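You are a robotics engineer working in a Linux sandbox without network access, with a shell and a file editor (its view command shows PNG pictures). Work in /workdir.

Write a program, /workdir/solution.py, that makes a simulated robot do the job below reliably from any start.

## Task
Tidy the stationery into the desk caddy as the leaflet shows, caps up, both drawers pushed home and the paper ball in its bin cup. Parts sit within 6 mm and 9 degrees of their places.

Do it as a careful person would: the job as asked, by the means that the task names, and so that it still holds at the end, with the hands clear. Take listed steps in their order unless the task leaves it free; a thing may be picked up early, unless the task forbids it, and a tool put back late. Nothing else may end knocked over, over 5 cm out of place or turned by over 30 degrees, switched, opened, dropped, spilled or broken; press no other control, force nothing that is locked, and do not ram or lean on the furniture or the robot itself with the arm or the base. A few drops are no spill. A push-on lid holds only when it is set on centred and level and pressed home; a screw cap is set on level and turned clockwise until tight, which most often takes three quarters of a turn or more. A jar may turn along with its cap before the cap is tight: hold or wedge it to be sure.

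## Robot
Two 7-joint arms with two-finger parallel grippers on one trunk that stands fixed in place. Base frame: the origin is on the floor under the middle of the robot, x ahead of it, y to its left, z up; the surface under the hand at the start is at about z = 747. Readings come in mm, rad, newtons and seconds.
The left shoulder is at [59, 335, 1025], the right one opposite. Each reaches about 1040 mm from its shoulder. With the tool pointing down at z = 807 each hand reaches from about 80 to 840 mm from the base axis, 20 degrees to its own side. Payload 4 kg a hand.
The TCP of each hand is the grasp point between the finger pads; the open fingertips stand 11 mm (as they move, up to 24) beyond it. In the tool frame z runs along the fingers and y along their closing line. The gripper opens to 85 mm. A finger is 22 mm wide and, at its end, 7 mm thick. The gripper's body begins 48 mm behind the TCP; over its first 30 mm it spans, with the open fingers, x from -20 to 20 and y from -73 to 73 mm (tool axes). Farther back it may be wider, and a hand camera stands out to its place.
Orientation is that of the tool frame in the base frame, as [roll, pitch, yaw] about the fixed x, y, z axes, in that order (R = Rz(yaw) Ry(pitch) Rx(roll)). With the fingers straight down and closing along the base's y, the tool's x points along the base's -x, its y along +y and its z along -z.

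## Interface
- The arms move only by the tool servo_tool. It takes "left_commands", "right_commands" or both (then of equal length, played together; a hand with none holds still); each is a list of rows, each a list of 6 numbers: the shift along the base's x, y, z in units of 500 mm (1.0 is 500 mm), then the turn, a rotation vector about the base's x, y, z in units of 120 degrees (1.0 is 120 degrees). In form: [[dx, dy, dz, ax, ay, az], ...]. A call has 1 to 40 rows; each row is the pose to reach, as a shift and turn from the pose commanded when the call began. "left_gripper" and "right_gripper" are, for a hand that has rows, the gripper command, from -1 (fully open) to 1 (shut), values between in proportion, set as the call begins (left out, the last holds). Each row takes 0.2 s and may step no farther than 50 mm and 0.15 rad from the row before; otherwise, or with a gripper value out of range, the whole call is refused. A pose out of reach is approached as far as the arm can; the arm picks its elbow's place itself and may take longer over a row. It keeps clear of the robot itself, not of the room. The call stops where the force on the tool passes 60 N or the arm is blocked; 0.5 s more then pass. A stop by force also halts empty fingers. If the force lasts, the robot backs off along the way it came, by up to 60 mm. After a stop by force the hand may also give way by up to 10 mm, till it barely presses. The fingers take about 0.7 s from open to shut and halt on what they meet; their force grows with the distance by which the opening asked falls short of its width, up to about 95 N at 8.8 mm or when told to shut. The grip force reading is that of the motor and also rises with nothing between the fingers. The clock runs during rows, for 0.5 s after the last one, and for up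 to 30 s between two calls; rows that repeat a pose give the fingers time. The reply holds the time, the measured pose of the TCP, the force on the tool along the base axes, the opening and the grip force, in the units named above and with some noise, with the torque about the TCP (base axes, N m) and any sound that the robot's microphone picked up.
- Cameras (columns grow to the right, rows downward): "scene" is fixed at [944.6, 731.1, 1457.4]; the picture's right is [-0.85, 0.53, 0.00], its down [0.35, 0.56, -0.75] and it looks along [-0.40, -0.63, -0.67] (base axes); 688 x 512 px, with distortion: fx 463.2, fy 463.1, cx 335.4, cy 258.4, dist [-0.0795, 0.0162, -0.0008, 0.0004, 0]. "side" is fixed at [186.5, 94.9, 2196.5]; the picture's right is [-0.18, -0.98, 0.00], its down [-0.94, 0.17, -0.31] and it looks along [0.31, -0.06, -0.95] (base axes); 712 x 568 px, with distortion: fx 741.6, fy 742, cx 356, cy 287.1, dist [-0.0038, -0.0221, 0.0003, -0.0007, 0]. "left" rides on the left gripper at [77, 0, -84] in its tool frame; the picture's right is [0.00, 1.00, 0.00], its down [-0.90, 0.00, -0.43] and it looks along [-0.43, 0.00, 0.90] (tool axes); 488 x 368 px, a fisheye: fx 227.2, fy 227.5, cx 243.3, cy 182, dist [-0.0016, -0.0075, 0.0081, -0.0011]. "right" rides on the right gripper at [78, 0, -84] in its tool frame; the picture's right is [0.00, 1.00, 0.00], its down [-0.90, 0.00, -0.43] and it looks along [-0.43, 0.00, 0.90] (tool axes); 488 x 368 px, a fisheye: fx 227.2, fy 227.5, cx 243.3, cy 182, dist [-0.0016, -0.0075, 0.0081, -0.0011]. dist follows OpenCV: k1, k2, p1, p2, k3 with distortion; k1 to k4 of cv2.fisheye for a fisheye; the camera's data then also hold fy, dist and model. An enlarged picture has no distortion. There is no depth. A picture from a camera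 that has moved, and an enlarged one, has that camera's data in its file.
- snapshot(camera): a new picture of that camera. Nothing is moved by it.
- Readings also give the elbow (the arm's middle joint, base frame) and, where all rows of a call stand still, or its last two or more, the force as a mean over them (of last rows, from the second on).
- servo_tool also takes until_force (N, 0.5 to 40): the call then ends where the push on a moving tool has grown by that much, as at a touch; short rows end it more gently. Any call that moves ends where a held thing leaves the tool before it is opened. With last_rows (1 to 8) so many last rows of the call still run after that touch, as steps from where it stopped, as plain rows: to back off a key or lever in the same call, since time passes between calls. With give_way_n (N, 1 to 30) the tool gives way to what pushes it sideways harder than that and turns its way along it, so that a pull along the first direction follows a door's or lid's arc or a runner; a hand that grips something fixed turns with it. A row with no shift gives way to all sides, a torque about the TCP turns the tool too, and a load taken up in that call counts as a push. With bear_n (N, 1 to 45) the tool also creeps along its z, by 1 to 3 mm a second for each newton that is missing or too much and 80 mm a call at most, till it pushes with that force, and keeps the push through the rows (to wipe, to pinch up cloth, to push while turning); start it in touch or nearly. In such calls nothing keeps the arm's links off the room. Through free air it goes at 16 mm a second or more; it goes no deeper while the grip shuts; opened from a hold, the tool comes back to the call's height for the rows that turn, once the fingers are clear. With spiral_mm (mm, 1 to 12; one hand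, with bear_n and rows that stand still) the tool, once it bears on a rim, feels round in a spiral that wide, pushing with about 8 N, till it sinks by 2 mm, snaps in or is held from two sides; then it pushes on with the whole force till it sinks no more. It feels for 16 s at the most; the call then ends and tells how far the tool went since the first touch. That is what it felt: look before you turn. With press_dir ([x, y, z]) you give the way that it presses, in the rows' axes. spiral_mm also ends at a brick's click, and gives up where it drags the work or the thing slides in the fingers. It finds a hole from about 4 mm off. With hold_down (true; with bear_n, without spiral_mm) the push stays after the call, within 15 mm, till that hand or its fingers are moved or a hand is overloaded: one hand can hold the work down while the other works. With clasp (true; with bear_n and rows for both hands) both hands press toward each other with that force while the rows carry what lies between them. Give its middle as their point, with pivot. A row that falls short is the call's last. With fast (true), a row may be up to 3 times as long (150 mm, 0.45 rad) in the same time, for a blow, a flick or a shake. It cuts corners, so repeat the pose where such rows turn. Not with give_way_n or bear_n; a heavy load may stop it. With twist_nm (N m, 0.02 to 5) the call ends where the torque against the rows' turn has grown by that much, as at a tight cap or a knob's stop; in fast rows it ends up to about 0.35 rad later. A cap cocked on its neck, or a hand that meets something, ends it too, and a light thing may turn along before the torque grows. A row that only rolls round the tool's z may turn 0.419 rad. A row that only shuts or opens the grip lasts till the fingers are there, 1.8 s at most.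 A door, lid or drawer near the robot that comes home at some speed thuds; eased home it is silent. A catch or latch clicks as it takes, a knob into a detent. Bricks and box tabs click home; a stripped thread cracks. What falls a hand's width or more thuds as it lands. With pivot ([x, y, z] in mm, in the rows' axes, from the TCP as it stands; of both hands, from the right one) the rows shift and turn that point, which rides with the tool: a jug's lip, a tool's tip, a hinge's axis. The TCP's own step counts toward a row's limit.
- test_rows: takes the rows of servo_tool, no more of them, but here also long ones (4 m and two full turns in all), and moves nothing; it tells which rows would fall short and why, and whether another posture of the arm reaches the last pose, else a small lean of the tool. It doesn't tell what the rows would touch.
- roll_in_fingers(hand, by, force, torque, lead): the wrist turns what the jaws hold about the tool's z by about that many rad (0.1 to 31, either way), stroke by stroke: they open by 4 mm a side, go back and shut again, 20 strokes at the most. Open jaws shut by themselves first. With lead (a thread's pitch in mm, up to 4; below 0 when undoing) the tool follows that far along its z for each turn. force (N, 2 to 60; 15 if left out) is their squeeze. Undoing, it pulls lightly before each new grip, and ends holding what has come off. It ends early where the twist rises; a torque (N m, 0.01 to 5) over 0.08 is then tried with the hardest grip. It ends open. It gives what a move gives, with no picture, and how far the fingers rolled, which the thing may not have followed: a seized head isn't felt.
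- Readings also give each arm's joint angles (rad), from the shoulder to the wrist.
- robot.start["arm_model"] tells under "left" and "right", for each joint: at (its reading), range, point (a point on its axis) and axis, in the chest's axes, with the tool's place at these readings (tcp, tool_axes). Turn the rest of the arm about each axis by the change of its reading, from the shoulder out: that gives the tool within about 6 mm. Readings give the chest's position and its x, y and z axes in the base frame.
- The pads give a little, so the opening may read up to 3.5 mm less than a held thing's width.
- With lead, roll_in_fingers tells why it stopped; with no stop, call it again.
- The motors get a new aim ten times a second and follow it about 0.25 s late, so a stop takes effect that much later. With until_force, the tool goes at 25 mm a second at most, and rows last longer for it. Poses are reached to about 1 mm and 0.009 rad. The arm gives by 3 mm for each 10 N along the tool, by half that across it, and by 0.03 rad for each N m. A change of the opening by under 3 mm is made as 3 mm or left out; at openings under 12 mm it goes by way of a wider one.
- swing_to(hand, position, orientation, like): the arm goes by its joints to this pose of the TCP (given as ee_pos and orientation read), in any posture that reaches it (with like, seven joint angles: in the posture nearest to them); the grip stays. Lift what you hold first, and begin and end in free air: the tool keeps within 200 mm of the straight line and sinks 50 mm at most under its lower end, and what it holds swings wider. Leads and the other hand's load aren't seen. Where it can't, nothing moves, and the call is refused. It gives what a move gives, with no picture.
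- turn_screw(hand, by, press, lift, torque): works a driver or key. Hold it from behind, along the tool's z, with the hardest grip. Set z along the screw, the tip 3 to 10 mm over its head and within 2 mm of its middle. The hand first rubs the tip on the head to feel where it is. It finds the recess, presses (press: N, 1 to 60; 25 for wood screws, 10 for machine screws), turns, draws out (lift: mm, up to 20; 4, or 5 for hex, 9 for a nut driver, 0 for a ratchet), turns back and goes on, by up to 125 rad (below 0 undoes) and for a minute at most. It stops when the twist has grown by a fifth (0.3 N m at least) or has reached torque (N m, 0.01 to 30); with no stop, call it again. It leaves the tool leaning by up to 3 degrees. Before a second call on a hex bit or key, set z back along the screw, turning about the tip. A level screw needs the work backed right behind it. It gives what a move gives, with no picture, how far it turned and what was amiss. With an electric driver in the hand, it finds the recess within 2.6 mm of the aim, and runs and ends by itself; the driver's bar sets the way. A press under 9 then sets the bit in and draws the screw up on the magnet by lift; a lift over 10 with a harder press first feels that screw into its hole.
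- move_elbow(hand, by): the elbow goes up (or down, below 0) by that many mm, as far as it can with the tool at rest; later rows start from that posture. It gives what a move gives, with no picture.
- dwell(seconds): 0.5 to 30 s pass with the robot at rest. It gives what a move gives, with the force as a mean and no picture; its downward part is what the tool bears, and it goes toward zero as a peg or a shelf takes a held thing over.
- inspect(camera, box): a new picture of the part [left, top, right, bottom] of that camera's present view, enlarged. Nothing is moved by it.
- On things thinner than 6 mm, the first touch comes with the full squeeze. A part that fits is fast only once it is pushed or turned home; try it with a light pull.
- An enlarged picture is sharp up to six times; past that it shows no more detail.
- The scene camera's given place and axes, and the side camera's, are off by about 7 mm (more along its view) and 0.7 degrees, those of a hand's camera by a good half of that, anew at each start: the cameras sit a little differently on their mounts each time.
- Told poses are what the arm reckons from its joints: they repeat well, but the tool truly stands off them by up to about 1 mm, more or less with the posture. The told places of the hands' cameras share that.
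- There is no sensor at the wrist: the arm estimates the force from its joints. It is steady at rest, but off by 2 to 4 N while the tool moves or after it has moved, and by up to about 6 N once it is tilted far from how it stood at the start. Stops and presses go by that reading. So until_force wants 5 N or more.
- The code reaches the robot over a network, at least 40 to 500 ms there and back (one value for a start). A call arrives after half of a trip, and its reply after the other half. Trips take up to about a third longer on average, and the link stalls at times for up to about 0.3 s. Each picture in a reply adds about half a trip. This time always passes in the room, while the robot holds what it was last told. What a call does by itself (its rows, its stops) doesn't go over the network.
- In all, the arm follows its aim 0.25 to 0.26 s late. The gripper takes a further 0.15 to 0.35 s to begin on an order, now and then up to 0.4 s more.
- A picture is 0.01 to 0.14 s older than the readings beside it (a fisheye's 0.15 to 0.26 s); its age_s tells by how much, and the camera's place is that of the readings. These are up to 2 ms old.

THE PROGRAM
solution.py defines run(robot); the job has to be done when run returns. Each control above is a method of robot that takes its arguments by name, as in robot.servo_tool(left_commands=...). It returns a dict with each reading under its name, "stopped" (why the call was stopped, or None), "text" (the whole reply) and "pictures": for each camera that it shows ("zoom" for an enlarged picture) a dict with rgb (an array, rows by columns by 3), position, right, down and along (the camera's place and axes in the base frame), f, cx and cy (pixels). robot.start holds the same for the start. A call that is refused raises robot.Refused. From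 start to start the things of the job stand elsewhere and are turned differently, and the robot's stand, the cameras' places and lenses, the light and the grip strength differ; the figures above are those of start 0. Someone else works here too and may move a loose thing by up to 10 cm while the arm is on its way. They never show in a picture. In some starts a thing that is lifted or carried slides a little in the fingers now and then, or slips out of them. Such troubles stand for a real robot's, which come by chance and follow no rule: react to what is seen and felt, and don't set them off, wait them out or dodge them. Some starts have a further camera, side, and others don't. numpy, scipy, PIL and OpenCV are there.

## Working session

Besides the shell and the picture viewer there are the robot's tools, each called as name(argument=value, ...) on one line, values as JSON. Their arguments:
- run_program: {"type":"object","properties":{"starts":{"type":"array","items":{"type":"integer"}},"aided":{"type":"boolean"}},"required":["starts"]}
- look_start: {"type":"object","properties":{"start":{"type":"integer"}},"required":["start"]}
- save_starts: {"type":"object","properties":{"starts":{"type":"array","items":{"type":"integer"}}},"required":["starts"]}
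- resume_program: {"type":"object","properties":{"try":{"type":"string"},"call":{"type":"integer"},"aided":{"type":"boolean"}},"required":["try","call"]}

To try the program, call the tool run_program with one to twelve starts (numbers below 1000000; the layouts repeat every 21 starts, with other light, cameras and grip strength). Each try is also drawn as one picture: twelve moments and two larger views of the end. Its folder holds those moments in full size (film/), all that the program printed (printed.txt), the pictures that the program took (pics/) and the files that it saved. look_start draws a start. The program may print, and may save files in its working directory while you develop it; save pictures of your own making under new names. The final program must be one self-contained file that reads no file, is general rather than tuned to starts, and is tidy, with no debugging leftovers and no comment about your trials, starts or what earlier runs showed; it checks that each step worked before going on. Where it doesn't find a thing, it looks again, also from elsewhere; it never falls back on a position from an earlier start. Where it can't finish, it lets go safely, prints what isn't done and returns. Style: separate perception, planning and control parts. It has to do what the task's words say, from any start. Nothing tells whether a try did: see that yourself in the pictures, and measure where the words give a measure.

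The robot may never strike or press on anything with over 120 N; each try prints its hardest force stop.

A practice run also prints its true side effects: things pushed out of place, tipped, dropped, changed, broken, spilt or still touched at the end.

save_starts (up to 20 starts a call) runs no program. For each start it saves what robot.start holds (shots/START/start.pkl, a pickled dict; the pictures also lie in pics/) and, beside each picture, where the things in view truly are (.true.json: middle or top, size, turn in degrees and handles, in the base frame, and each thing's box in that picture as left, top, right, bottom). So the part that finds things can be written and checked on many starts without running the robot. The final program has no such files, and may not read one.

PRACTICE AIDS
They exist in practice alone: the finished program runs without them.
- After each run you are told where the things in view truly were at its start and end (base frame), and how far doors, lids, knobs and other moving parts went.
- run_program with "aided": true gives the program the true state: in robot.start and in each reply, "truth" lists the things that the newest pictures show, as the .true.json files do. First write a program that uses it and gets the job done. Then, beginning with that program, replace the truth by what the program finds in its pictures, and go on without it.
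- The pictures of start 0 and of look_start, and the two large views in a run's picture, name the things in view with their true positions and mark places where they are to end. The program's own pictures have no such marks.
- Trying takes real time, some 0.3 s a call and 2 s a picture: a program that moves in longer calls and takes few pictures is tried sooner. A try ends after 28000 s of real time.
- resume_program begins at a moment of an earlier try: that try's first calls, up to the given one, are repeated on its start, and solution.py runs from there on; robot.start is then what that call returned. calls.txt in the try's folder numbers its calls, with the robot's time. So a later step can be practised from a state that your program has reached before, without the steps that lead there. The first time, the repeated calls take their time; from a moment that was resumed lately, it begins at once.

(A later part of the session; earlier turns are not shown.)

```bash
cd /workdir && cat src/20_shape.py src/30_fit.py && cat dev/rf.py
```

```text
# ======================================================================================
# The caddy and its parts (mm, at nominal size; the whole kit shares one measured scale)
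# ======================================================================================

class Shape:
    """A thing as solids, with points along its edges and coloured patches on its faces.

    An edge point holds its place, the edge's direction, the normals of the two faces that meet
    there and the radius that rounds it. The outline of a round thing has no face normals.
    """

    def __init__(self, spacing=3.0, slack=0.45):
        self.spacing, self.slack = spacing, slack
        self.solids = Solids()
        self.edges = np.zeros((0, 13))
        self.patches = np.zeros((0, 6))
        self.colours = np.zeros(0, str)
        self.telltale = None    # solids round the few edges that show which way round it is

    @cached_property
    def centre(self):
        return np.mean(self.solids.bounds(), 0)

    @cached_property
    def colour(self):
        """The colour of most of it."""
        names, counts = np.unique(self.colours, return_counts=True)
        return names[counts.argmax()]

    @cached_property
    def bulk(self):
        """The solids that the fingers meet."""
        return self.solids

    @cached_property
    def screen(self):
        """The solids that may hide its own edges."""
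        return self.solids

    @cached_property
    def skin(self):
        """Points spread over the bulk, to tell what the thing would touch."""
        low, high = self.bulk.bounds()
        points = grid(*(np.linspace(a, b, 2 * int((b - a) / 22) + 3) for a, b in zip(low, high)))
        return points[np.abs(self.bulk.clearance(as_balls(points)) + 1) < 3]

    def _edge(self, points, along, first, second, radius):
        columns = np.broadcast_arrays(points, along, first, second)
        self.edges = np.r_[self.edges, np.c_[np.hstack(columns), np.full(len(points), radius)]]

    def _spread(self, length, spacing=None):
        count = max(2, int(round(length / (spacing or self.spacing))))
        return (np.arange(count)[:, None] + 0.5) / count

    def _patch(self, points, normals, colour):
        if colour:
            self.patches = np.r_[self.patches, np.hstack(np.broadcast_arrays(points, normals))]
            self.colours = np.r_[self.colours, [colour] * len(points)]

    def line(self, start, end, first, second, radius=0.0):
        way = np.subtract(end, start)
        self._edge(start + self._spread(np.linalg.norm(way)) * way, unit(way), first, second, radius)

    def ring(self, centre, radius, face, side, fillet=0.0):
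        """A circle round the z axis between a flat face (+1 up, -1 down, 0 none) and a wall (+1 outer, -1 inner)."""
        angle = 2 * np.pi * self._spread(max(2 * np.pi * radius, 20 * self.spacing))
        out = np.cos(angle) * EX + np.sin(angle) * EY
        self._edge(np.array(centre) + radius * out, np.cross(EZ, out),
                   face * EZ if face else side * out, side * out if side else face * EZ, fillet)

    def rim(self, low, high, face, side=-1):
        """A rectangle on the face with that normal, round an opening (side -1) or a raised field (side +1)."""
        low, high = np.array(low, float), np.array(high, float)
        for across in np.flatnonzero(face == 0)[::-1]:
            for sign, level in ((-1, low), (1, high)):
                start, end = low.copy(), high.copy()
                start[across] = end[across] = level[across]
                self.line(start, end, face, side * sign * np.eye(3)[across])

    def field(self, low, high, face, colour):
        """Coloured patches over a rectangle."""
        size = np.subtract(high, low)
        steps = [self._spread(length, 2.5 * self.spacing)[:, 0] if length else [0] for length in size]
        self._patch(low + grid(*steps) * size, face, colour)

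    def sleeve(self, centre, radius, bottom, top, colour):
        """Coloured patches round a cylinder."""
        angle = 2 * np.pi * self._spread(2 * np.pi * radius, 2 * self.spacing)
        out = np.cos(angle) * EX + np.sin(angle) * EY
        for z in bottom + self._spread(top - bottom, 2.5 * self.spacing)[:, 0] * (top - bottom):
            self._patch(np.r_[centre, z] + radius * out, out, colour)

    def solid(self, low, high, round_=False):
        self.solids += block(low, high, round_)

    def post(self, centre, radius, bottom, top):
        self.solid(np.r_[np.subtract(centre, radius), bottom], np.r_[np.add(centre, radius), top], True)

    def disc(self, centre, radius, face, colour):
        """Coloured patches on a circle that faces up (+1) or down (-1)."""
        angle = 2 * np.pi * self._spread(10, 1)
        self._patch(centre + radius * (np.cos(angle) * EX + np.sin(angle) * EY), face * EZ, colour)

    def sphere(self, centre, radius, colour):
        self.post(centre[:2], radius, centre[2] - radius, centre[2] + radius)
        self.screen = Solids()
        height = 2 * self._spread(60, 1) - 1
        angle = 2.4 * np.arange(60)[:, None]
        out = np.sqrt(1 - height ** 2) * (np.cos(angle) * EX + np.sin(angle) * EY) + height * EZ
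        self._edge(centre + 0 * out, out, 0 * EX, 0 * EX, radius)
        self._patch(centre + radius * out, out, colour)

    def box(self, low, high, colour=None, fillet=0.0):
        self.solid(low, high)
        inner = np.array([np.add(low, fillet), np.subtract(high, fillet)], float)
        for along in range(3):
            u, v = (along + 1) % 3, (along + 2) % 3
            for a, b in itertools.product((0, 1), repeat=2):
                ends = inner.copy()
                ends[:, u], ends[:, v] = inner[a, u], inner[b, v]
                self.line(*ends, (2 * a - 1) * np.eye(3)[u], (2 * b - 1) * np.eye(3)[v], fillet)
            for a, level in enumerate((low, high)):
                face = inner.copy()
                face[:, along] = level[along]
                self.field(*face, (2 * a - 1) * np.eye(3)[along], colour)

    def cylinder(self, radius, bottom, top, colour=None, fillet=0.0, centre=(0, 0), ends=(-1, 1)):
        self.post(centre, radius, bottom, top)
        axis = np.r_[centre, bottom + fillet], np.r_[centre, top - fillet]
        self.line(*axis, 0 * EX, 0 * EX, radius)
        self.line(*axis[::-1], 0 * EX, 0 * EX, radius)
        for face in ends:
            self.ring(axis[face > 0], radius - fillet, face, 1, fillet)
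        self.sleeve(centre, radius, bottom, top, colour)
# ======================================================================================
# Perception
# ======================================================================================

# Hue (degrees), saturation and brightness of each colour against the desk's white, with soft limits.
COLOURS = {"green": ((112, 160), (0.33, 1), (0.15, 9)), "teal": ((162, 208), (0.35, 1), (0.15, 9)),
           "blue": ((220, 255), (0.33, 1), (0.15, 9)), "pink": ((-48, 0), (0.22, 0.55), (0.3, 9)),
           "red": ((-22, 15), (0.42, 1), (0.15, 9)), "red hinge": ((-22, 15), (0.42, 1), (0.3, 9)),
           "orange": ((10, 36), (0.5, 1), (0.3, 9)), "yellow": ((41, 70), (0.38, 1), (0.25, 9)),
           "beige": ((24, 62), (0.13, 0.38), (0.3, 9)), "dark": (None, (-1, 0.33), (-1, 0.58)),
           "pale": (None, (-1, 0.16), (0.55, 9)), "grey": (None, (-1, 0.18), (0.36, 9)),
           "paper": (None, (-1, 0.2), (0.45, 9)), "pink collar": ((-48, 0), (0.22, 0.55), (0.3, 9)),
           "band": (None, (-1, 0.36), (-1, 0.48)), "steel": (None, (-1, 0.42), (-1, 0.6))}


def within(values, limits, softness):
    return np.clip(np.minimum(values - limits[0], limits[1] - values) / softness + 0.5, 0, 1)


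def told_pose(reading, side):
    return frame(Rotation.from_euler("xyz", reading[side + "_orientation"]).as_matrix(), reading[side + "_ee_pos"])


def camera_pose(picture):
    axes = np.array([picture[axis] for axis in ("right", "down", "along")]).T
    return frame(Rotation.from_matrix(axes).as_matrix(), picture["position"])


class Camera(Unknown):
    """A hand camera: its pose is the error of its mount, in the tool's axes."""

    def __init__(self, side):
        super().__init__()
        self.side = side
        self.white = np.full(3, 128, np.float32)
        self.error = Unknown()    # of the arm that carries it, in its present posture


class View:
    """An enlarged picture of a hand camera. The mount's error and the arm's correct its told pose."""

    def __init__(self, picture, tool, camera, balls, distance):
        self.image = cv2.GaussianBlur(picture["rgb"].astype(np.float32), (0, 0), 0.7)
        self.size = np.array(self.image.shape[1::-1])
        self.focal, self.centre = picture["f"], np.array([picture["cx"], picture["cy"]])
        self.told = camera_pose(picture)
        self.tool, self.camera, self.balls = tool, camera, balls
        self.error = camera.error
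        grey = self.image.mean(-1)
        self.grain = max(0.15, 1.5 * np.median(np.abs(grey[:, 2:] - grey[:, :-2])))
        self.shrink = min(1.0, 1.1 * distance / self.focal)
        self._likeness = {}

    @property
    def pose(self):
        axes = self.tool[:3, :3]
        pose = frame(axes @ self.camera.pose[:3, :3] @ axes.T @ self.told[:3, :3],
                     self.told[:3, 3] + axes @ self.camera.pose[:3, 3])
        return frame(self.error.pose[:3, :3] @ pose[:3, :3], pose[:3, 3] + self.error.pose[:3, 3])

    @property
    def eye(self):
        return self.pose[:3, 3]

    def project(self, points):
        """Pixels and depths of points (..., 3)."""
        pose = self.pose
        local = (points - pose[:3, 3]) @ pose[:3, :3]
        depth = np.maximum(local[..., 2], 1e-3)
        return self.centre + self.focal * local[..., :2] / depth[..., None], depth

    def rays(self, pixels):
        return unit(np.c_[(pixels - self.centre) / self.focal, np.ones(len(pixels))]) @ self.pose[:3, :3].T

    def inside(self, pixels, border=3):
        u, v = pixels[..., 0], pixels[..., 1]
        return (u > border) & (v > border) & (u < self.size[0] - 1 - border) & (v < self.size[1] - 1 - border)

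    def sample(self, pixels):
        """The picture's colours at pixels (n, m, 2)."""
        return cv2.remap(self.image, pixels.astype(np.float32), None, cv2.INTER_LINEAR, borderMode=cv2.BORDER_REPLICATE)

    def shows(self, points, solids):
        """Which points lie in the picture with neither the robot nor one of the solids before them."""
        seen = self.inside(self.project(points)[0])
        seen[seen] = ~balls_hide(self.balls, points[seen], self.eye)
        seen[seen] = ~solids.hides(points[seen], self.eye)
        return seen

    @cached_property
    def small(self):
        """The picture at about a pixel to the millimetre, with the desk's white as 1."""
        small = cv2.resize(self.image, None, fx=self.shrink, fy=self.shrink, interpolation=cv2.INTER_AREA)
        small /= self.camera.white
        return small / np.clip(np.percentile(small.mean(-1), 75), 0.75, 1.4)

    @cached_property
    def slopes(self):
        """How clearly an edge runs through each small pixel, and the direction of its normal."""
        level = np.log(self.small + 0.15)
        dx, dy = cv2.Sobel(level, -1, 1, 0) / 8, cv2.Sobel(level, -1, 0, 1) / 8
        xx, yy, xy = np.mean(dx * dx, -1), np.mean(dy * dy, -1), np.mean(dx * dy, -1)
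        steep = np.sqrt(xx + yy)
        steep -= cv2.blur(cv2.erode(steep, np.ones((7, 7))), (5, 5))
        return np.clip((steep - 1.5 * np.median(steep)) / 0.022, 0, 1), 0.5 * np.arctan2(2 * xy, xx - yy)

    @cached_property
    def edges(self):
        """For each of eight directions of a normal, how near an edge lies to each small pixel (0 to 255)."""
        clear, normal = self.slopes
        maps = []
        for direction in np.arange(8) * np.pi / 8:
            along = cv2.blur(clear * np.clip(np.cos(2 * (normal - direction)), 0, 1) ** 2, (3, 3))
            spread = cv2.GaussianBlur(cv2.dilate(along, np.ones((3, 3))), (0, 0), 1.6)
            maps.append(np.clip(400 * (spread - 0.5 * cv2.blur(spread, (17, 17))), 0, 255).astype(np.uint8))
        return np.array(maps)

    def tint(self):
        """How much bluer each small pixel is than its surroundings; white paper stands out so from the desk."""
        small = cv2.blur(self.small, (3, 3)) + 0.02
        blue = np.clip(128 + 400 * np.log(small[..., 2] / small[..., :2].mean(-1)), 0, 255).astype(np.uint8)
        return (cv2.dilate(cv2.medianBlur(blue, 9), np.ones((5, 5))) - cv2.medianBlur(blue, 71).astype(float)) / 400

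    def likeness(self, colour):
        """How like that colour each small pixel is (0 to 255)."""
        if colour not in self._likeness:
            hue, saturation, value = cv2.split(cv2.cvtColor(self.small, cv2.COLOR_RGB2HSV))
            hues, saturations, values = COLOURS[colour]
            like = within(saturation, saturations, 0.08) * within(value, values, 0.14)
            if hues:
                like *= within((hue - np.mean(hues) + 180) % 360 - 180 + np.mean(hues), hues, 10)
            if colour == "paper":
                creased = within(cv2.blur(self.slopes[0], (7, 7)), (0.2, 9), 0.3)
                like *= np.minimum(0.8 * within(self.tint(), (0.022, 0.25), 0.024) + 0.45 * creased, 1)
            self._likeness[colour] = (255 * like).astype(np.uint8)
        return self._likeness[colour]

    def read(self, maps, points, *layer):
        """The share that a small map holds where points appear, and which of them are in the picture."""
        pixels = self.project(points)[0]
        small = ((pixels + 0.5) * self.shrink).clip(0, np.array(maps.shape[:-3:-1]) - 1).astype(int)
        seen = self.inside(pixels)
        return maps[(*layer, small[..., 1], small[..., 0])] * seen / 255, seen


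def balls_hide(balls, points, eye):
    """Which points have one of the balls (x, y, z, radius) between themselves and the eye."""
    balls = balls[np.linalg.norm(balls[:, :3] - eye, axis=1) > balls[:, 3] + 12]
    way, centres = points - eye, balls[:, :3] - eye
    length = np.linalg.norm(way, axis=1, keepdims=True)
    ahead = way / length @ centres.T
    at = np.clip(ahead, 0, length)
    return (np.sum(centres ** 2, 1) - 2 * at * ahead + at ** 2 < (balls[:, 3] + 1.0) ** 2).any(1)


def outline(edges, eye):
    """Where edge points show from an eye (..., 1, 3) in their own frame, and how much each counts."""
    points, along, first, second, radius = edges[:, :3], edges[:, 3:6], edges[:, 6:9], edges[:, 9:12], edges[:, 12:]
    distance = np.linalg.norm(eye - points, axis=-1, keepdims=True)
    sight = (eye - points) / distance
    a, b = np.sum(first * sight, -1, keepdims=True), np.sum(second * sight, -1, keepdims=True)
    all_round, crease = ~first.any(-1, keepdims=True), a * b > 0
    out = np.where(crease, first + second, np.abs(b) * first + np.abs(a) * second)
    out = unit(np.where(all_round, unit(np.cross(along, sight)) + radius / distance * sight, out))
    weight = np.where(crease, np.clip(1 - radius / 1.2, 0, 1), 1.0) * (all_round | (np.maximum(a, b) > 0.12))
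    return points + radius * out, weight[..., 0] * (np.abs(np.sum(along * sight, -1)) < 0.96)


class Match:
    """The picture's edges found beside a thing's edge points in one view, up to `reach` pixels off."""

    PEAKS = 3

    def __init__(self, thing, view, others, reach):
        self.thing, self.view = thing, view
        points, weight = outline(thing.shape.edges, apply(inverse(thing.pose), [view.eye]) / thing.scale)
        world = apply(thing.pose, points * thing.scale)
        lifted = world + 0.8 * unit(view.eye - world)
        keep = weight > 0
        keep[keep] = view.shows(lifted[keep], others + thing.screen(-0.9))
        self.points, self.weight = points[keep], weight[keep]
        self.pixels, depth = view.project(world[keep])
        self.fineness = view.focal / depth
        ahead = world[keep] + thing.shape.edges[keep, 3:6] @ thing.pose[:3, :3].T
        tangent = unit(view.project(ahead)[0] - self.pixels)
        self.normal = tangent[:, ::-1] * [1, -1]
        self.offsets, self.strength = np.zeros((2, len(depth), self.PEAKS))
        if len(depth):
            self._search(tangent, int(np.ceil(reach)) + 2)

    def _search(self, tangent, reach):
        line = self.pixels[:, None] + np.arange(-reach - 1, reach + 2)[:, None] * self.normal[:, None]
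        profile = sum(self.view.sample(line + side * tangent[:, None]) for side in (-3, -1, 1, 3)) / 4
        slope = np.sqrt(np.mean((profile[:, 2:] - profile[:, :-2]) ** 2, -1))
        before, here, after = slope[:, :-2], slope[:, 1:-1], slope[:, 2:]
        ground = ndimage.minimum_filter1d(slope, 9)[:, 1:-1]
        height = np.where((here > before) & (here >= after), here - 0.5 * ground, 0)
        place = np.arange(1 - reach, reach) + 0.5 * (after - before) / np.maximum(2 * here - before - after, 1e-6)
        level = height ** 2 / (height ** 2 + (2.5 * self.view.grain + 1) ** 2)
        level *= (height / np.maximum(height.max(1, keepdims=True), 1e-6)) ** 0.3
        best = np.argsort(-level * np.exp(-0.7 * (place / reach).clip(-1, 1) ** 2), 1)[:, :self.PEAKS]
        self.strength = np.take_along_axis(level, best, 1)
        self.offsets = np.take_along_axis(place, best, 1) * (self.strength > 0)

    def pull(self, width):
        """World points, how far in pixels each should move along its normal, and with what weight."""
        world = apply(self.thing.pose, self.points * self.thing.scale)
        moved = np.sum((self.view.project(world)[0] - self.pixels) * self.normal, 1)
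        miss = self.offsets - moved[:, None]
        belief = self.strength * np.exp(-0.5 * (miss / width) ** 2)
        total = belief.sum(1)
        return world, np.sum(belief * miss, 1) / (total + 1e-9), self.weight * total / (total + 0.25)

    def effects(self, world):
        """For each unknown, how many pixels the points move along their normals as it changes."""
        view, pose = self.view, self.view.pose
        local = (world - pose[:3, 3]) @ pose[:3, :3]
        inward = -np.sum(self.normal * local[:, :2], 1) / local[:, 2]
        gradient = np.c_[self.normal, inward] @ pose[:3, :3].T * (view.focal / local[:, 2:])
        lever = world - self.thing.pose[:3, 3]
        spin, none = np.cross(world - pose[:3, 3], gradient), np.zeros(len(world))
        yield self.thing, np.c_[gradient, np.cross(lever, gradient), np.sum(lever * gradient, 1)]
        yield view.error, -np.c_[gradient, spin, none]
        yield view.camera, -np.c_[gradient @ view.tool[:3, :3], spin @ view.tool[:3, :3], none]

    def support(self, zone=None):
        """The weight of the edge points that lie on an edge of the picture, and of all of them."""
        width = np.maximum(1.0, self.thing.shape.slack * self.fineness)[:, None]
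        near = self.strength * np.exp(-0.5 * (self.offsets / width) ** 2)
        weight = self.weight * (zone.clearance(as_balls(self.points)) < 0 if zone else 1)
        return np.array([np.sum(weight * near.max(1, initial=0)), weight.sum()])


def doubt(shift=0.0, tilt=0.0, scale=0.0, axes=np.eye(3)):
    """Likely changes of an unknown: mm along and degrees about the given axes, and a share of its size."""
    matrix = np.zeros((7, 7))
    matrix[:3, :3], matrix[3:6, 3:6], matrix[6, 6] = axes * shift, axes * np.radians(tilt), scale
    return matrix[:, matrix.any(0)]


def fresh_errors(views, shift=0.4, tilt=0.04):
    """Forgets what fits have made of the arm's error in each view, and gives the doubts about it."""
    for view in views:
        view.error.pose = np.eye(4)
    return {view.error: doubt(shift, tilt) for view in views}


def matches(things, views, others, reach):
    """Each thing matched in each view that shows it, with how many pixels an edge may be off."""
    for thing in things:
        blockers = sum((other.solids(1.0) for other in things if other is not thing), others)
        for view in views:
            fineness = view.focal / max(view.project(thing.middle)[1], 60)
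            width = max(0.7, fineness * max(0.5 * reach, thing.shape.slack / 2))
            match = Match(thing, view, blockers, min(2.5 * width, 60))
            if len(match.points) > 3:
                yield match, width


def fit(things, views, doubts, others, reaches=(4, 2, 1, 0.5)):
    """Moves the unknowns in `doubts` until the things' edges lie on those in the views.

    Edges are sought within each of `reaches` (mm) in turn; `others` are the solids that may hide them.
    """
    columns, count = {}, 0
    for unknown, likely in doubts.items():
        columns[unknown] = slice(count, count + likely.shape[1])
        count += likely.shape[1]
    change = np.zeros(count)
    for reach in reaches:
        found = list(matches(things, views, others, reach))
        for _ in range(4):
            normal, target = np.eye(count), -change
            for match, width in found:
                world, miss, weight = match.pull(width)
                rows = np.zeros((len(world), count))
                for unknown, block in match.effects(world):
                    if unknown in doubts:
                        rows[:, columns[unknown]] = block @ doubts[unknown]
                weight = weight / (0.5 + width ** 2 + (0.4 * match.fineness) ** 2)
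                normal += rows.T @ (rows * weight[:, None])
                target = target + rows.T @ (weight * miss)
            step = np.linalg.solve(normal, target)
            change += step
            for unknown, likely in doubts.items():
                move = likely @ step[columns[unknown]]
                unknown.pose, unknown.scale = nudged(unknown.pose, move[:6]), unknown.scale * (1 + move[6])


def support(thing, views, others, zone=None):
    """The share of a thing's edges, or of those in a zone of it, that the views bear out."""
    found, sought = sum((match.support(zone) for match, _ in matches([thing], views, others, 1.2)),
                        np.array([0.0, 4.0]))
    return found / sought


def grade(thing, views, others):
    """How well the views bear out both the edges and the colours of a thing (0 to 1)."""
    points = apply(thing.pose, thing.shape.patches[:, :3] * thing.scale)
    normals = thing.shape.patches[:, 3:] @ thing.pose[:3, :3].T
    tally = {colour: np.zeros(2) for colour in thing.shape.colours}
    for view in views:
        seen = np.sum(normals * unit(view.eye - points), 1) > 0.25
        seen[seen] = view.shows((points + 0.6 * normals)[seen], others + thing.screen(-0.3))
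        for colour in tally:
            like, _ = view.read(view.likeness(colour), points[seen & (thing.shape.colours == colour)])
            tally[colour] += like.sum(), len(like)
    like, count = np.array(list(tally.values())).T
    trust = count / (count + 2) / np.where(count < 0.3 * count.max(), 2, 1)
    colours = np.sum(trust * like / np.maximum(count, 1)) / max(trust.sum(), 0.3)
    edges = support(thing, views, others)
    if thing.shape.telltale:
        edges *= 0.7 + 0.5 * support(thing, views, others, thing.shape.telltale)
    return edges * (0.3 + 0.7 * colours)


def fit_mounts(caddy, views, others):
    """Fits the caddy and the cameras' mounts to the views, from several heights; gives the poorer views' support."""
    doubts = {caddy: doubt(10, (0.3, 0.3, 2), 0.03)} | {view.camera: doubt(3, 0.45) for view in views}

    def state():
        return [(unknown.pose, unknown.scale) for unknown in doubts]

    def restore(values):
        for unknown, (pose, scale) in zip(doubts, values):
            unknown.pose, unknown.scale = pose, scale

    first, ranked = state(), []
    for lift in (0, -7, 7, -14, 14):
        restore(first)
        caddy.pose = shifted(caddy.pose, lift * EZ)
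        fit([caddy], views, doubts | fresh_errors(views, 2, 0.3), others, (14, 8, 5, 3, 1.5))
        fit([caddy], views, doubts | fresh_errors(views), others, (8, 5, 3, 1.5, 0.8, 0.5))
        ranked.append((np.mean(sorted(support(caddy, [view], others) for view in views)[:4]), state()))
    score, best = best_first(ranked)[0]
    restore(best)
    return score
"""views of a final-build run (no state file): calibrates again offline"""
exec(open('/workdir/dev/rv.py').read())
class Final(Run):
    def __init__(s,d):
        s.d=d; s.n=int(d.split('start')[1]); st=pickle.load(open(f'/workdir/shots/{s.n%21}/start.pkl','rb'))
        s.cams={h:Camera(h) for h in SIDES}; s.arms={h:Arm(h,st) for h in SIDES}
        s.nums=sorted(int(os.path.basename(f).split('_')[0]) for f in glob.glob(d+'/pics/*_zoom.png'))
        from tr import truth
        s.true,s.Z,s.s=true_things(truth(s.n%21)); s.leaflet=Solids()
        if not os.path.exists(d+'/cal.pkl'):
            tiles=s.tiles()
            for c in s.cams.values(): c.white=np.median([v.image[::8,::8] for v in tiles if v.camera is c],(0,1,2))
            caddy=s.true['caddy']; V=[s.view(n,SIDES[i<4],at=caddy.middle) for i,n in enumerate(s.nums[12:20])]
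            for v in V: v.error=Unknown()
            print('cal',fit_mounts(caddy,V,Solids()))
            pickle.dump(({h:(c.pose,c.white) for h,c in s.cams.items()},caddy.pose[2,3],caddy.scale),open(d+'/cal.pkl','wb'))
        cams,s.level,s.scale=pickle.load(open(d+'/cal.pkl','rb'))
        for h,c in s.cams.items(): c.pose,c.white=cams[h]
def scout_of(R):
    d=Desk(); d.level=R.level; return Scout(None,None,d)
def parts_of(thing,views,others=Solids()):
    points=apply(thing.pose,thing.shape.patches[:,:3]*thing.scale); normals=thing.shape.patches[:,3:]@thing.pose[:3,:3].T
    tally={c:np.zeros(2) for c in thing.shape.colours}
    for view in views:
        seen=np.sum(normals*unit(view.eye-points),1)>0.25
        seen[seen]=view.shows((points+0.6*normals)[seen],others+thing.screen(-0.3))
        for c in tally:
            like,_=view.read(view.likeness(c),points[seen&(thing.shape.colours==c)]); tally[c]+=like.sum(),len(like)
    return f'sup {support(thing,views,others):.2f} '+' '.join(f'{c} {t[0]/max(t[1],1):.2f}/{t[1]:.0f}' for c,t in tally.items())
```

```bash
cd /workdir && cat src/80_job.py
```

```text
def backed(tool, distance=BACK_OFF):
    return shifted(tool, -distance * tool[:3, 2])


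def groping(jams, way):
    """How far to aim beside a seat after so many jams at its mouth: in a spiral round the way in."""
    count = max(jams - 1, 0) % 10
    return 0.75 * np.sqrt(count) * turn(way, 2.4 * count) @ EX


class Tidier:
    """Puts the parts away one by one, checking each step and trying again after a setback."""

    TRIES = 8
    ROUNDS = 3
    PATIENCE = 3600.0  #DEV
    #FINAL PATIENCE = 5400.0    # s, after which no further try is begun

    def __init__(self, robot):
        self.hands, self.desk = Hands(robot), Desk()
        self.mover = Mover(self.hands, self.desk)
        self.scout = Scout(self.hands, self.mover, self.desk)
        self.planner = Planner(self.hands.arms, self.desk)
        self.jams = dict.fromkeys(self.desk.parts, 0)

    def tidy(self):
        if not dev_resume(self) and not self.persist(self.scout.explore):  #DEV
        #FINAL if not self.persist(self.scout.explore):
            return
        for _ in range(self.ROUNDS):
            for part in self.desk.parts:
                if not part.seated:
                    if dev_skip(part): continue  #DEV
                    dev_checkpoint(self, part)  #DEV
                    self.persist(self.put_away, part)
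            self.let_go()
            self.persist(self.scout.review)
            if not [name for name in self.undone() if name in CONFIG.get('only', [name])]: return  #DEV
            if not self.undone():
                return

    def undone(self):
        return [part.kind.name for part in self.desk.parts if not part.seated]

    def persist(self, step, *arguments):
        """Tries a step until it works, and gives whether it did; before each try, finds again what has strayed."""
        for _ in range(self.TRIES):
            if self.hands.reading["time_s"] > self.PATIENCE:
                raise Setback("too many setbacks")
            try:
                self.scout.recall()
                step(*arguments)
                return True
            except Setback as setback:
                dev_note('SETBACK', arguments[0] if arguments else None, str(setback))  #DEV
                print(f"Setback: {setback}")
        return False

    def put_away(self, part):
        desk, scout, mover, planner = self.desk, self.scout, self.mover, self.planner
        if mover.hold and not (mover.hold.part is part and planner.plan(part, planner.seats(part), mover.hold)[0]):
            self.let_go()
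        scout.recall()
        scout.locate(desk.caddy if mover.hold else part)
        scout.audit(part)
        if mover.hold or not (desk.at_home(part) or desk.in_bay(part)):
            if not mover.hold:
                self.clear_way(part)
            self.bring(part, lambda: planner.seats(part))
            if not part.kind.slides:
                part.pose = shifted(part.pose, -desk.offset(part)[0] * desk.way(part))
                scout.locate(part)
        if desk.in_bay(part):
            self.push_home(part)
        dev_note('DONE' if desk.at_home(part) else 'NOT HOME', part, np.round(desk.offset(part), 1))  #DEV
        if not desk.settle(part):
            raise Setback(f"the {part.kind.name} isn't home")

    def clear_way(self, part):
        """Moves aside the loose parts that keep a part from its seat, and the caddy if that isn't enough."""
        blockers = self.planner.blockers(part)
        if blockers is None:
            self.move_caddy(part)
            self.scout.locate(part)
            blockers = self.planner.blockers(part) or []
        self.set_aside(blockers, self.desk.footprint(self.desk.caddy.pose) + part.solids())

    def set_aside(self, parts, room):
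        for part in parts:
            dev_note('blocker', part)  #DEV
            self.scout.locate(part)
            self.bring(part, lambda: self.planner.rests(part, room))

    def move_caddy(self, part):
        """Drags the caddy by its cup to where the hands can work on it and get at a part."""
        hands, mover, caddy = self.hands, self.mover, self.desk.caddy
        self.scout.locate(caddy)
        path = self.planner.haul(part)
        dev_note('HAUL', caddy, step_between(path[0], path[-1]) * [1, 1, 1, 57, 57, 57])  #DEV
        if sum(gap(path[0], path[-1])) < 1:
            raise Setback("the caddy stands well, but a part can't be got into it")
        self.set_aside(*self.planner.swept(path))
        side, grip = self.planner.handle(path)
        with self.fingers_round(caddy, side, path @ grip, CUP_WALL):
            hands.grip(side, 0)
            for tool in path[1:] @ grip:
                stuck = mover.line(side, shifted(tool, EZ), 6, 3 * TOUCH)
                caddy.pose = shifted(hands.pose(side), -EZ) @ inverse(grip)
                self.desk.follow_caddy()
                if stuck:
                    break
        self.open_and_back(side, CUP_WALL)
        self.scout.locate(caddy)
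        dev_note('HAULED', caddy, step_between(path[-1], caddy.pose) * [1, 1, 1, 57, 57, 57])  #DEV

    def bring(self, part, goals):
        """Takes a part to one of the stops that `goals` lists, by way of the desk if need be."""
        for _ in range(10):
            reaches, _ = self.planner.plan(part, goals(), self.mover.hold)
            dev_plan(part, reaches, _)  #DEV
            if not reaches:
                raise Setback(f"no way to move the {part.kind.name}")
            if not self.mover.hold:
                self.take(part, reaches[0])
            elif self.put(reaches[0]) and len(reaches) == 1:
                return
        raise Setback(f"the {part.kind.name} won't come to its place")

    @contextmanager
    def fingers_round(self, thing, side, tools, width):
        """Brings open fingers round a thing at the first of some tool poses; a setback there takes them away again."""
        grip = inverse(thing.pose) @ tools[0]
        self.mover.rise(side)
        self.hands.grip(side, width + 2 * GAP)
        self.mover.go(side, [backed(tools[0]), *tools])
        pose = self.scout.glance(thing, side)
        if pose is None:
            raise Setback(f"the {thing.kind.name} isn't where it was")
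        thing.pose = pose
        try:
            if self.mover.line(side, pose @ grip, 4, TOUCH, 1.5):
                raise Setback(f"the fingers met something at the {thing.kind.name}")
            yield
        except Setback:
            thing.oriented &= thing is self.desk.caddy
            self.open_and_back(side, width)
            raise

    def open_and_back(self, side, width):
        self.mover.hold = None
        self.hands.grip(side, width + 2 * GAP)
        self.mover.line(side, backed(self.hands.pose(side)), 8)

    def take(self, part, reach):
        hands, side, rise = self.hands, reach.side, reach.stop.lane[-1]
        with self.fingers_round(part, side, [reach.tool, shifted(reach.tool, rise)], reach.width):
            self.close(side, reach.width, part.kind)
        self.mover.hold = Hold(side, part, inverse(hands.pose(side)) @ part.pose, reach.width)
        self.mover.line(side, shifted(hands.pose(side), rise), 10)
        self.scout.measure_held()

    def close(self, side, width, kind):
        """Closes the fingers on a part of that width, no harder than it takes to hold it."""
        hands, last = self.hands, -2 * GAP
        for short, enough in kind.squeezes:
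            if short - last < hands.LEAST_CHANGE:
                hands.grip(side, width + hands.LEAST_CHANGE)
            hands.grip(side, width - short)
            hands.settle()
            dev_note('squeeze', None, kind.name, round(hands.width(side) - width, 1), short, hands.pinch(side))  #DEV
            if hands.width(side) > width + 4:
                break
            if hands.pinch(side) > enough:
                return
            last = short
        raise Setback(f"the fingers didn't close on the {kind.name} as they should")

    def put(self, reach):
        """Carries the held part to a stop and lets go; gives False if it has slid so that the plan no longer fits."""
        mover, hold, stop = self.mover, self.mover.hold, reach.stop
        goal = reach.tool @ hold.inside
        in_caddy = inverse(self.desk.caddy.pose) @ goal
        mover.go(hold.side, [*(shifted(reach.tool, offset) for offset in stop.lane[::-1]), backed(reach.tool)])
        if slid(self.scout.measure_held(1, stop.out is not None)):
            return False
        if stop.out is None:
            mover.line(hold.side, shifted(goal, 4 * EZ) @ inverse(hold.inside), 4, TOUCH)
            mover.line(hold.side, shifted(goal, -0.5 * EZ) @ inverse(hold.inside), 1, TOUCH)
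        else:
            inserted = False
            try:
                inserted = not slid(gap(goal, self.desk.caddy.pose @ in_caddy)) and self.insert(in_caddy, stop)
            finally:
                if mover.hold and not inserted:
                    self.draw_out()
            if not inserted:
                return False
        self.open_and_back(hold.side, hold.width)
        return True

    def insert(self, place, stop):
        """Leads the held part to a pose in the caddy's frame, watched by both cameras; gives whether it got there."""
        mover, desk, hold = self.mover, self.desk, self.mover.hold
        part = hold.part
        depth = part.kind.depth * part.scale - stop.out

        def goal():
            return desk.caddy.pose @ shifted(place, groping(self.jams[part], part.kind.way))

        def advance(short, pace, force=TOUCH):
            return mover.line(hold.side, shifted(goal(), short * desk.way(part)) @ inverse(hold.inside), pace, force)

        def watch(watches=1):
            """How far the part is short of its goal and beside its way, and whether it has slid."""
            slide = self.scout.measure_held(watches, True)
            miss = part.pose[:3, 3] - goal()[:3, 3]
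            dev_note('miss', None, round(miss @ desk.way(part) - depth, 1), step_between(goal(), part.pose) * [1, 1, 1, 57, 57, 57])  #DEV
            return miss @ desk.way(part), np.linalg.norm(np.cross(miss, desk.way(part))), slid(slide)

        if part.kind.slides:
            advance(depth + 14, 5)
            watch()
        for _ in range(5):
            advance(depth + 3, 4)
            _, beside, has_slid = watch(2 if self.jams[part] else 1)
            if has_slid:
                return False
            if beside > 0.4 * max(part.kind.leeway, 4):
                continue
            advance(max(depth - 7, 0), 1.5)
            short = watch()[0]
            dev_note('entered' if short < depth - 3 else 'JAM', None, round(short - depth, 1))  #DEV
            if short < depth - 3:
                if short > 5:
                    advance(4, 4)
                advance(-0.5, 1)
                return depth < 15 or watch()[0] < max(part.kind.leeway, 4, depth - 35)
            advance(depth + 5, 5, None)
            self.jams[part] += 1
        return False

    def draw_out(self):
        """Takes the held part straight back from its seat until it is clear of the caddy."""
        side, part = self.mover.hold.side, self.mover.hold.part
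        length = part.kind.depth * part.scale + 14 - self.desk.offset(part)[0]
        if length > 2:
            self.mover.line(side, shifted(self.hands.pose(side), length * self.desk.way(part)), 6)

    def let_go(self):
        """Sets down what is held: at a free place if there is a way to one, else straight below the hand."""
        mover = self.mover
        with suppress(Setback):
            if mover.hold:
                part = mover.hold.part
                self.bring(part, lambda: self.planner.rests(part))
        with suppress(Setback):
            if mover.hold:
                drop = mover.hold.part.solids().bounds()[0][2] - self.desk.level + 1
                mover.line(mover.hold.side, shifted(self.hands.pose(mover.hold.side), -drop * EZ), 4, TOUCH)
        if mover.hold:
            mover.hold.part.lose()
            self.open_and_back(mover.hold.side, mover.hold.width)

    def withdraw(self):
        """Leaves the hands empty and clear of everything."""
        with suppress(Setback):
            self.let_go()
        for side in SIDES:
            with suppress(Setback):
                self.mover.park(side, self.desk.caddy.pose)

    def push_home(self, drawer):
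        """Pushes a drawer in by its knob with the shut fingers, till it is seen to be at its stop."""
        mover, desk = self.mover, self.desk
        for past in (2.0, 3.0, 4.5):
            stroke, way = desk.offset(drawer)[0] + 12, desk.way(drawer)
            cost, side, tool = self.planner.push(drawer, stroke)
            if not np.isfinite(cost):
                raise Setback(f"no room to push the {drawer.kind.name}")
            mover.rise(side)
            self.hands.grip(side, 0)
            mover.go(side, [shifted(tool, stroke * way), tool])
            if not mover.line(side, shifted(tool, 3 * way), 4, TOUCH):
                mover.line(side, shifted(tool, -past * way), 0.8, 1.5 * TOUCH)
            out = (self.hands.pose(side) - tool)[:3, 3] @ way
            drawer.pose = desk.seat(drawer, max(out, 0))
            mover.line(side, shifted(tool, (out + 14) * way), 8)
            mover.rise(side)
            self.scout.measure_drawer(drawer)
            if drawer.seated or not desk.in_bay(drawer):
                return


def slid(slide):
    return slide[0] > 3.5 or slide[1] > 5


def run(robot):
    tidier = Tidier(robot)
    try:
        tidier.tidy()
    except Setback as setback:
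        print(f"Giving up: {setback}")
    finally:
        tidier.withdraw()
        undone = tidier.undone()
        print("Not done: " + ", ".join(undone) if undone else "All parts are in the caddy.")
```

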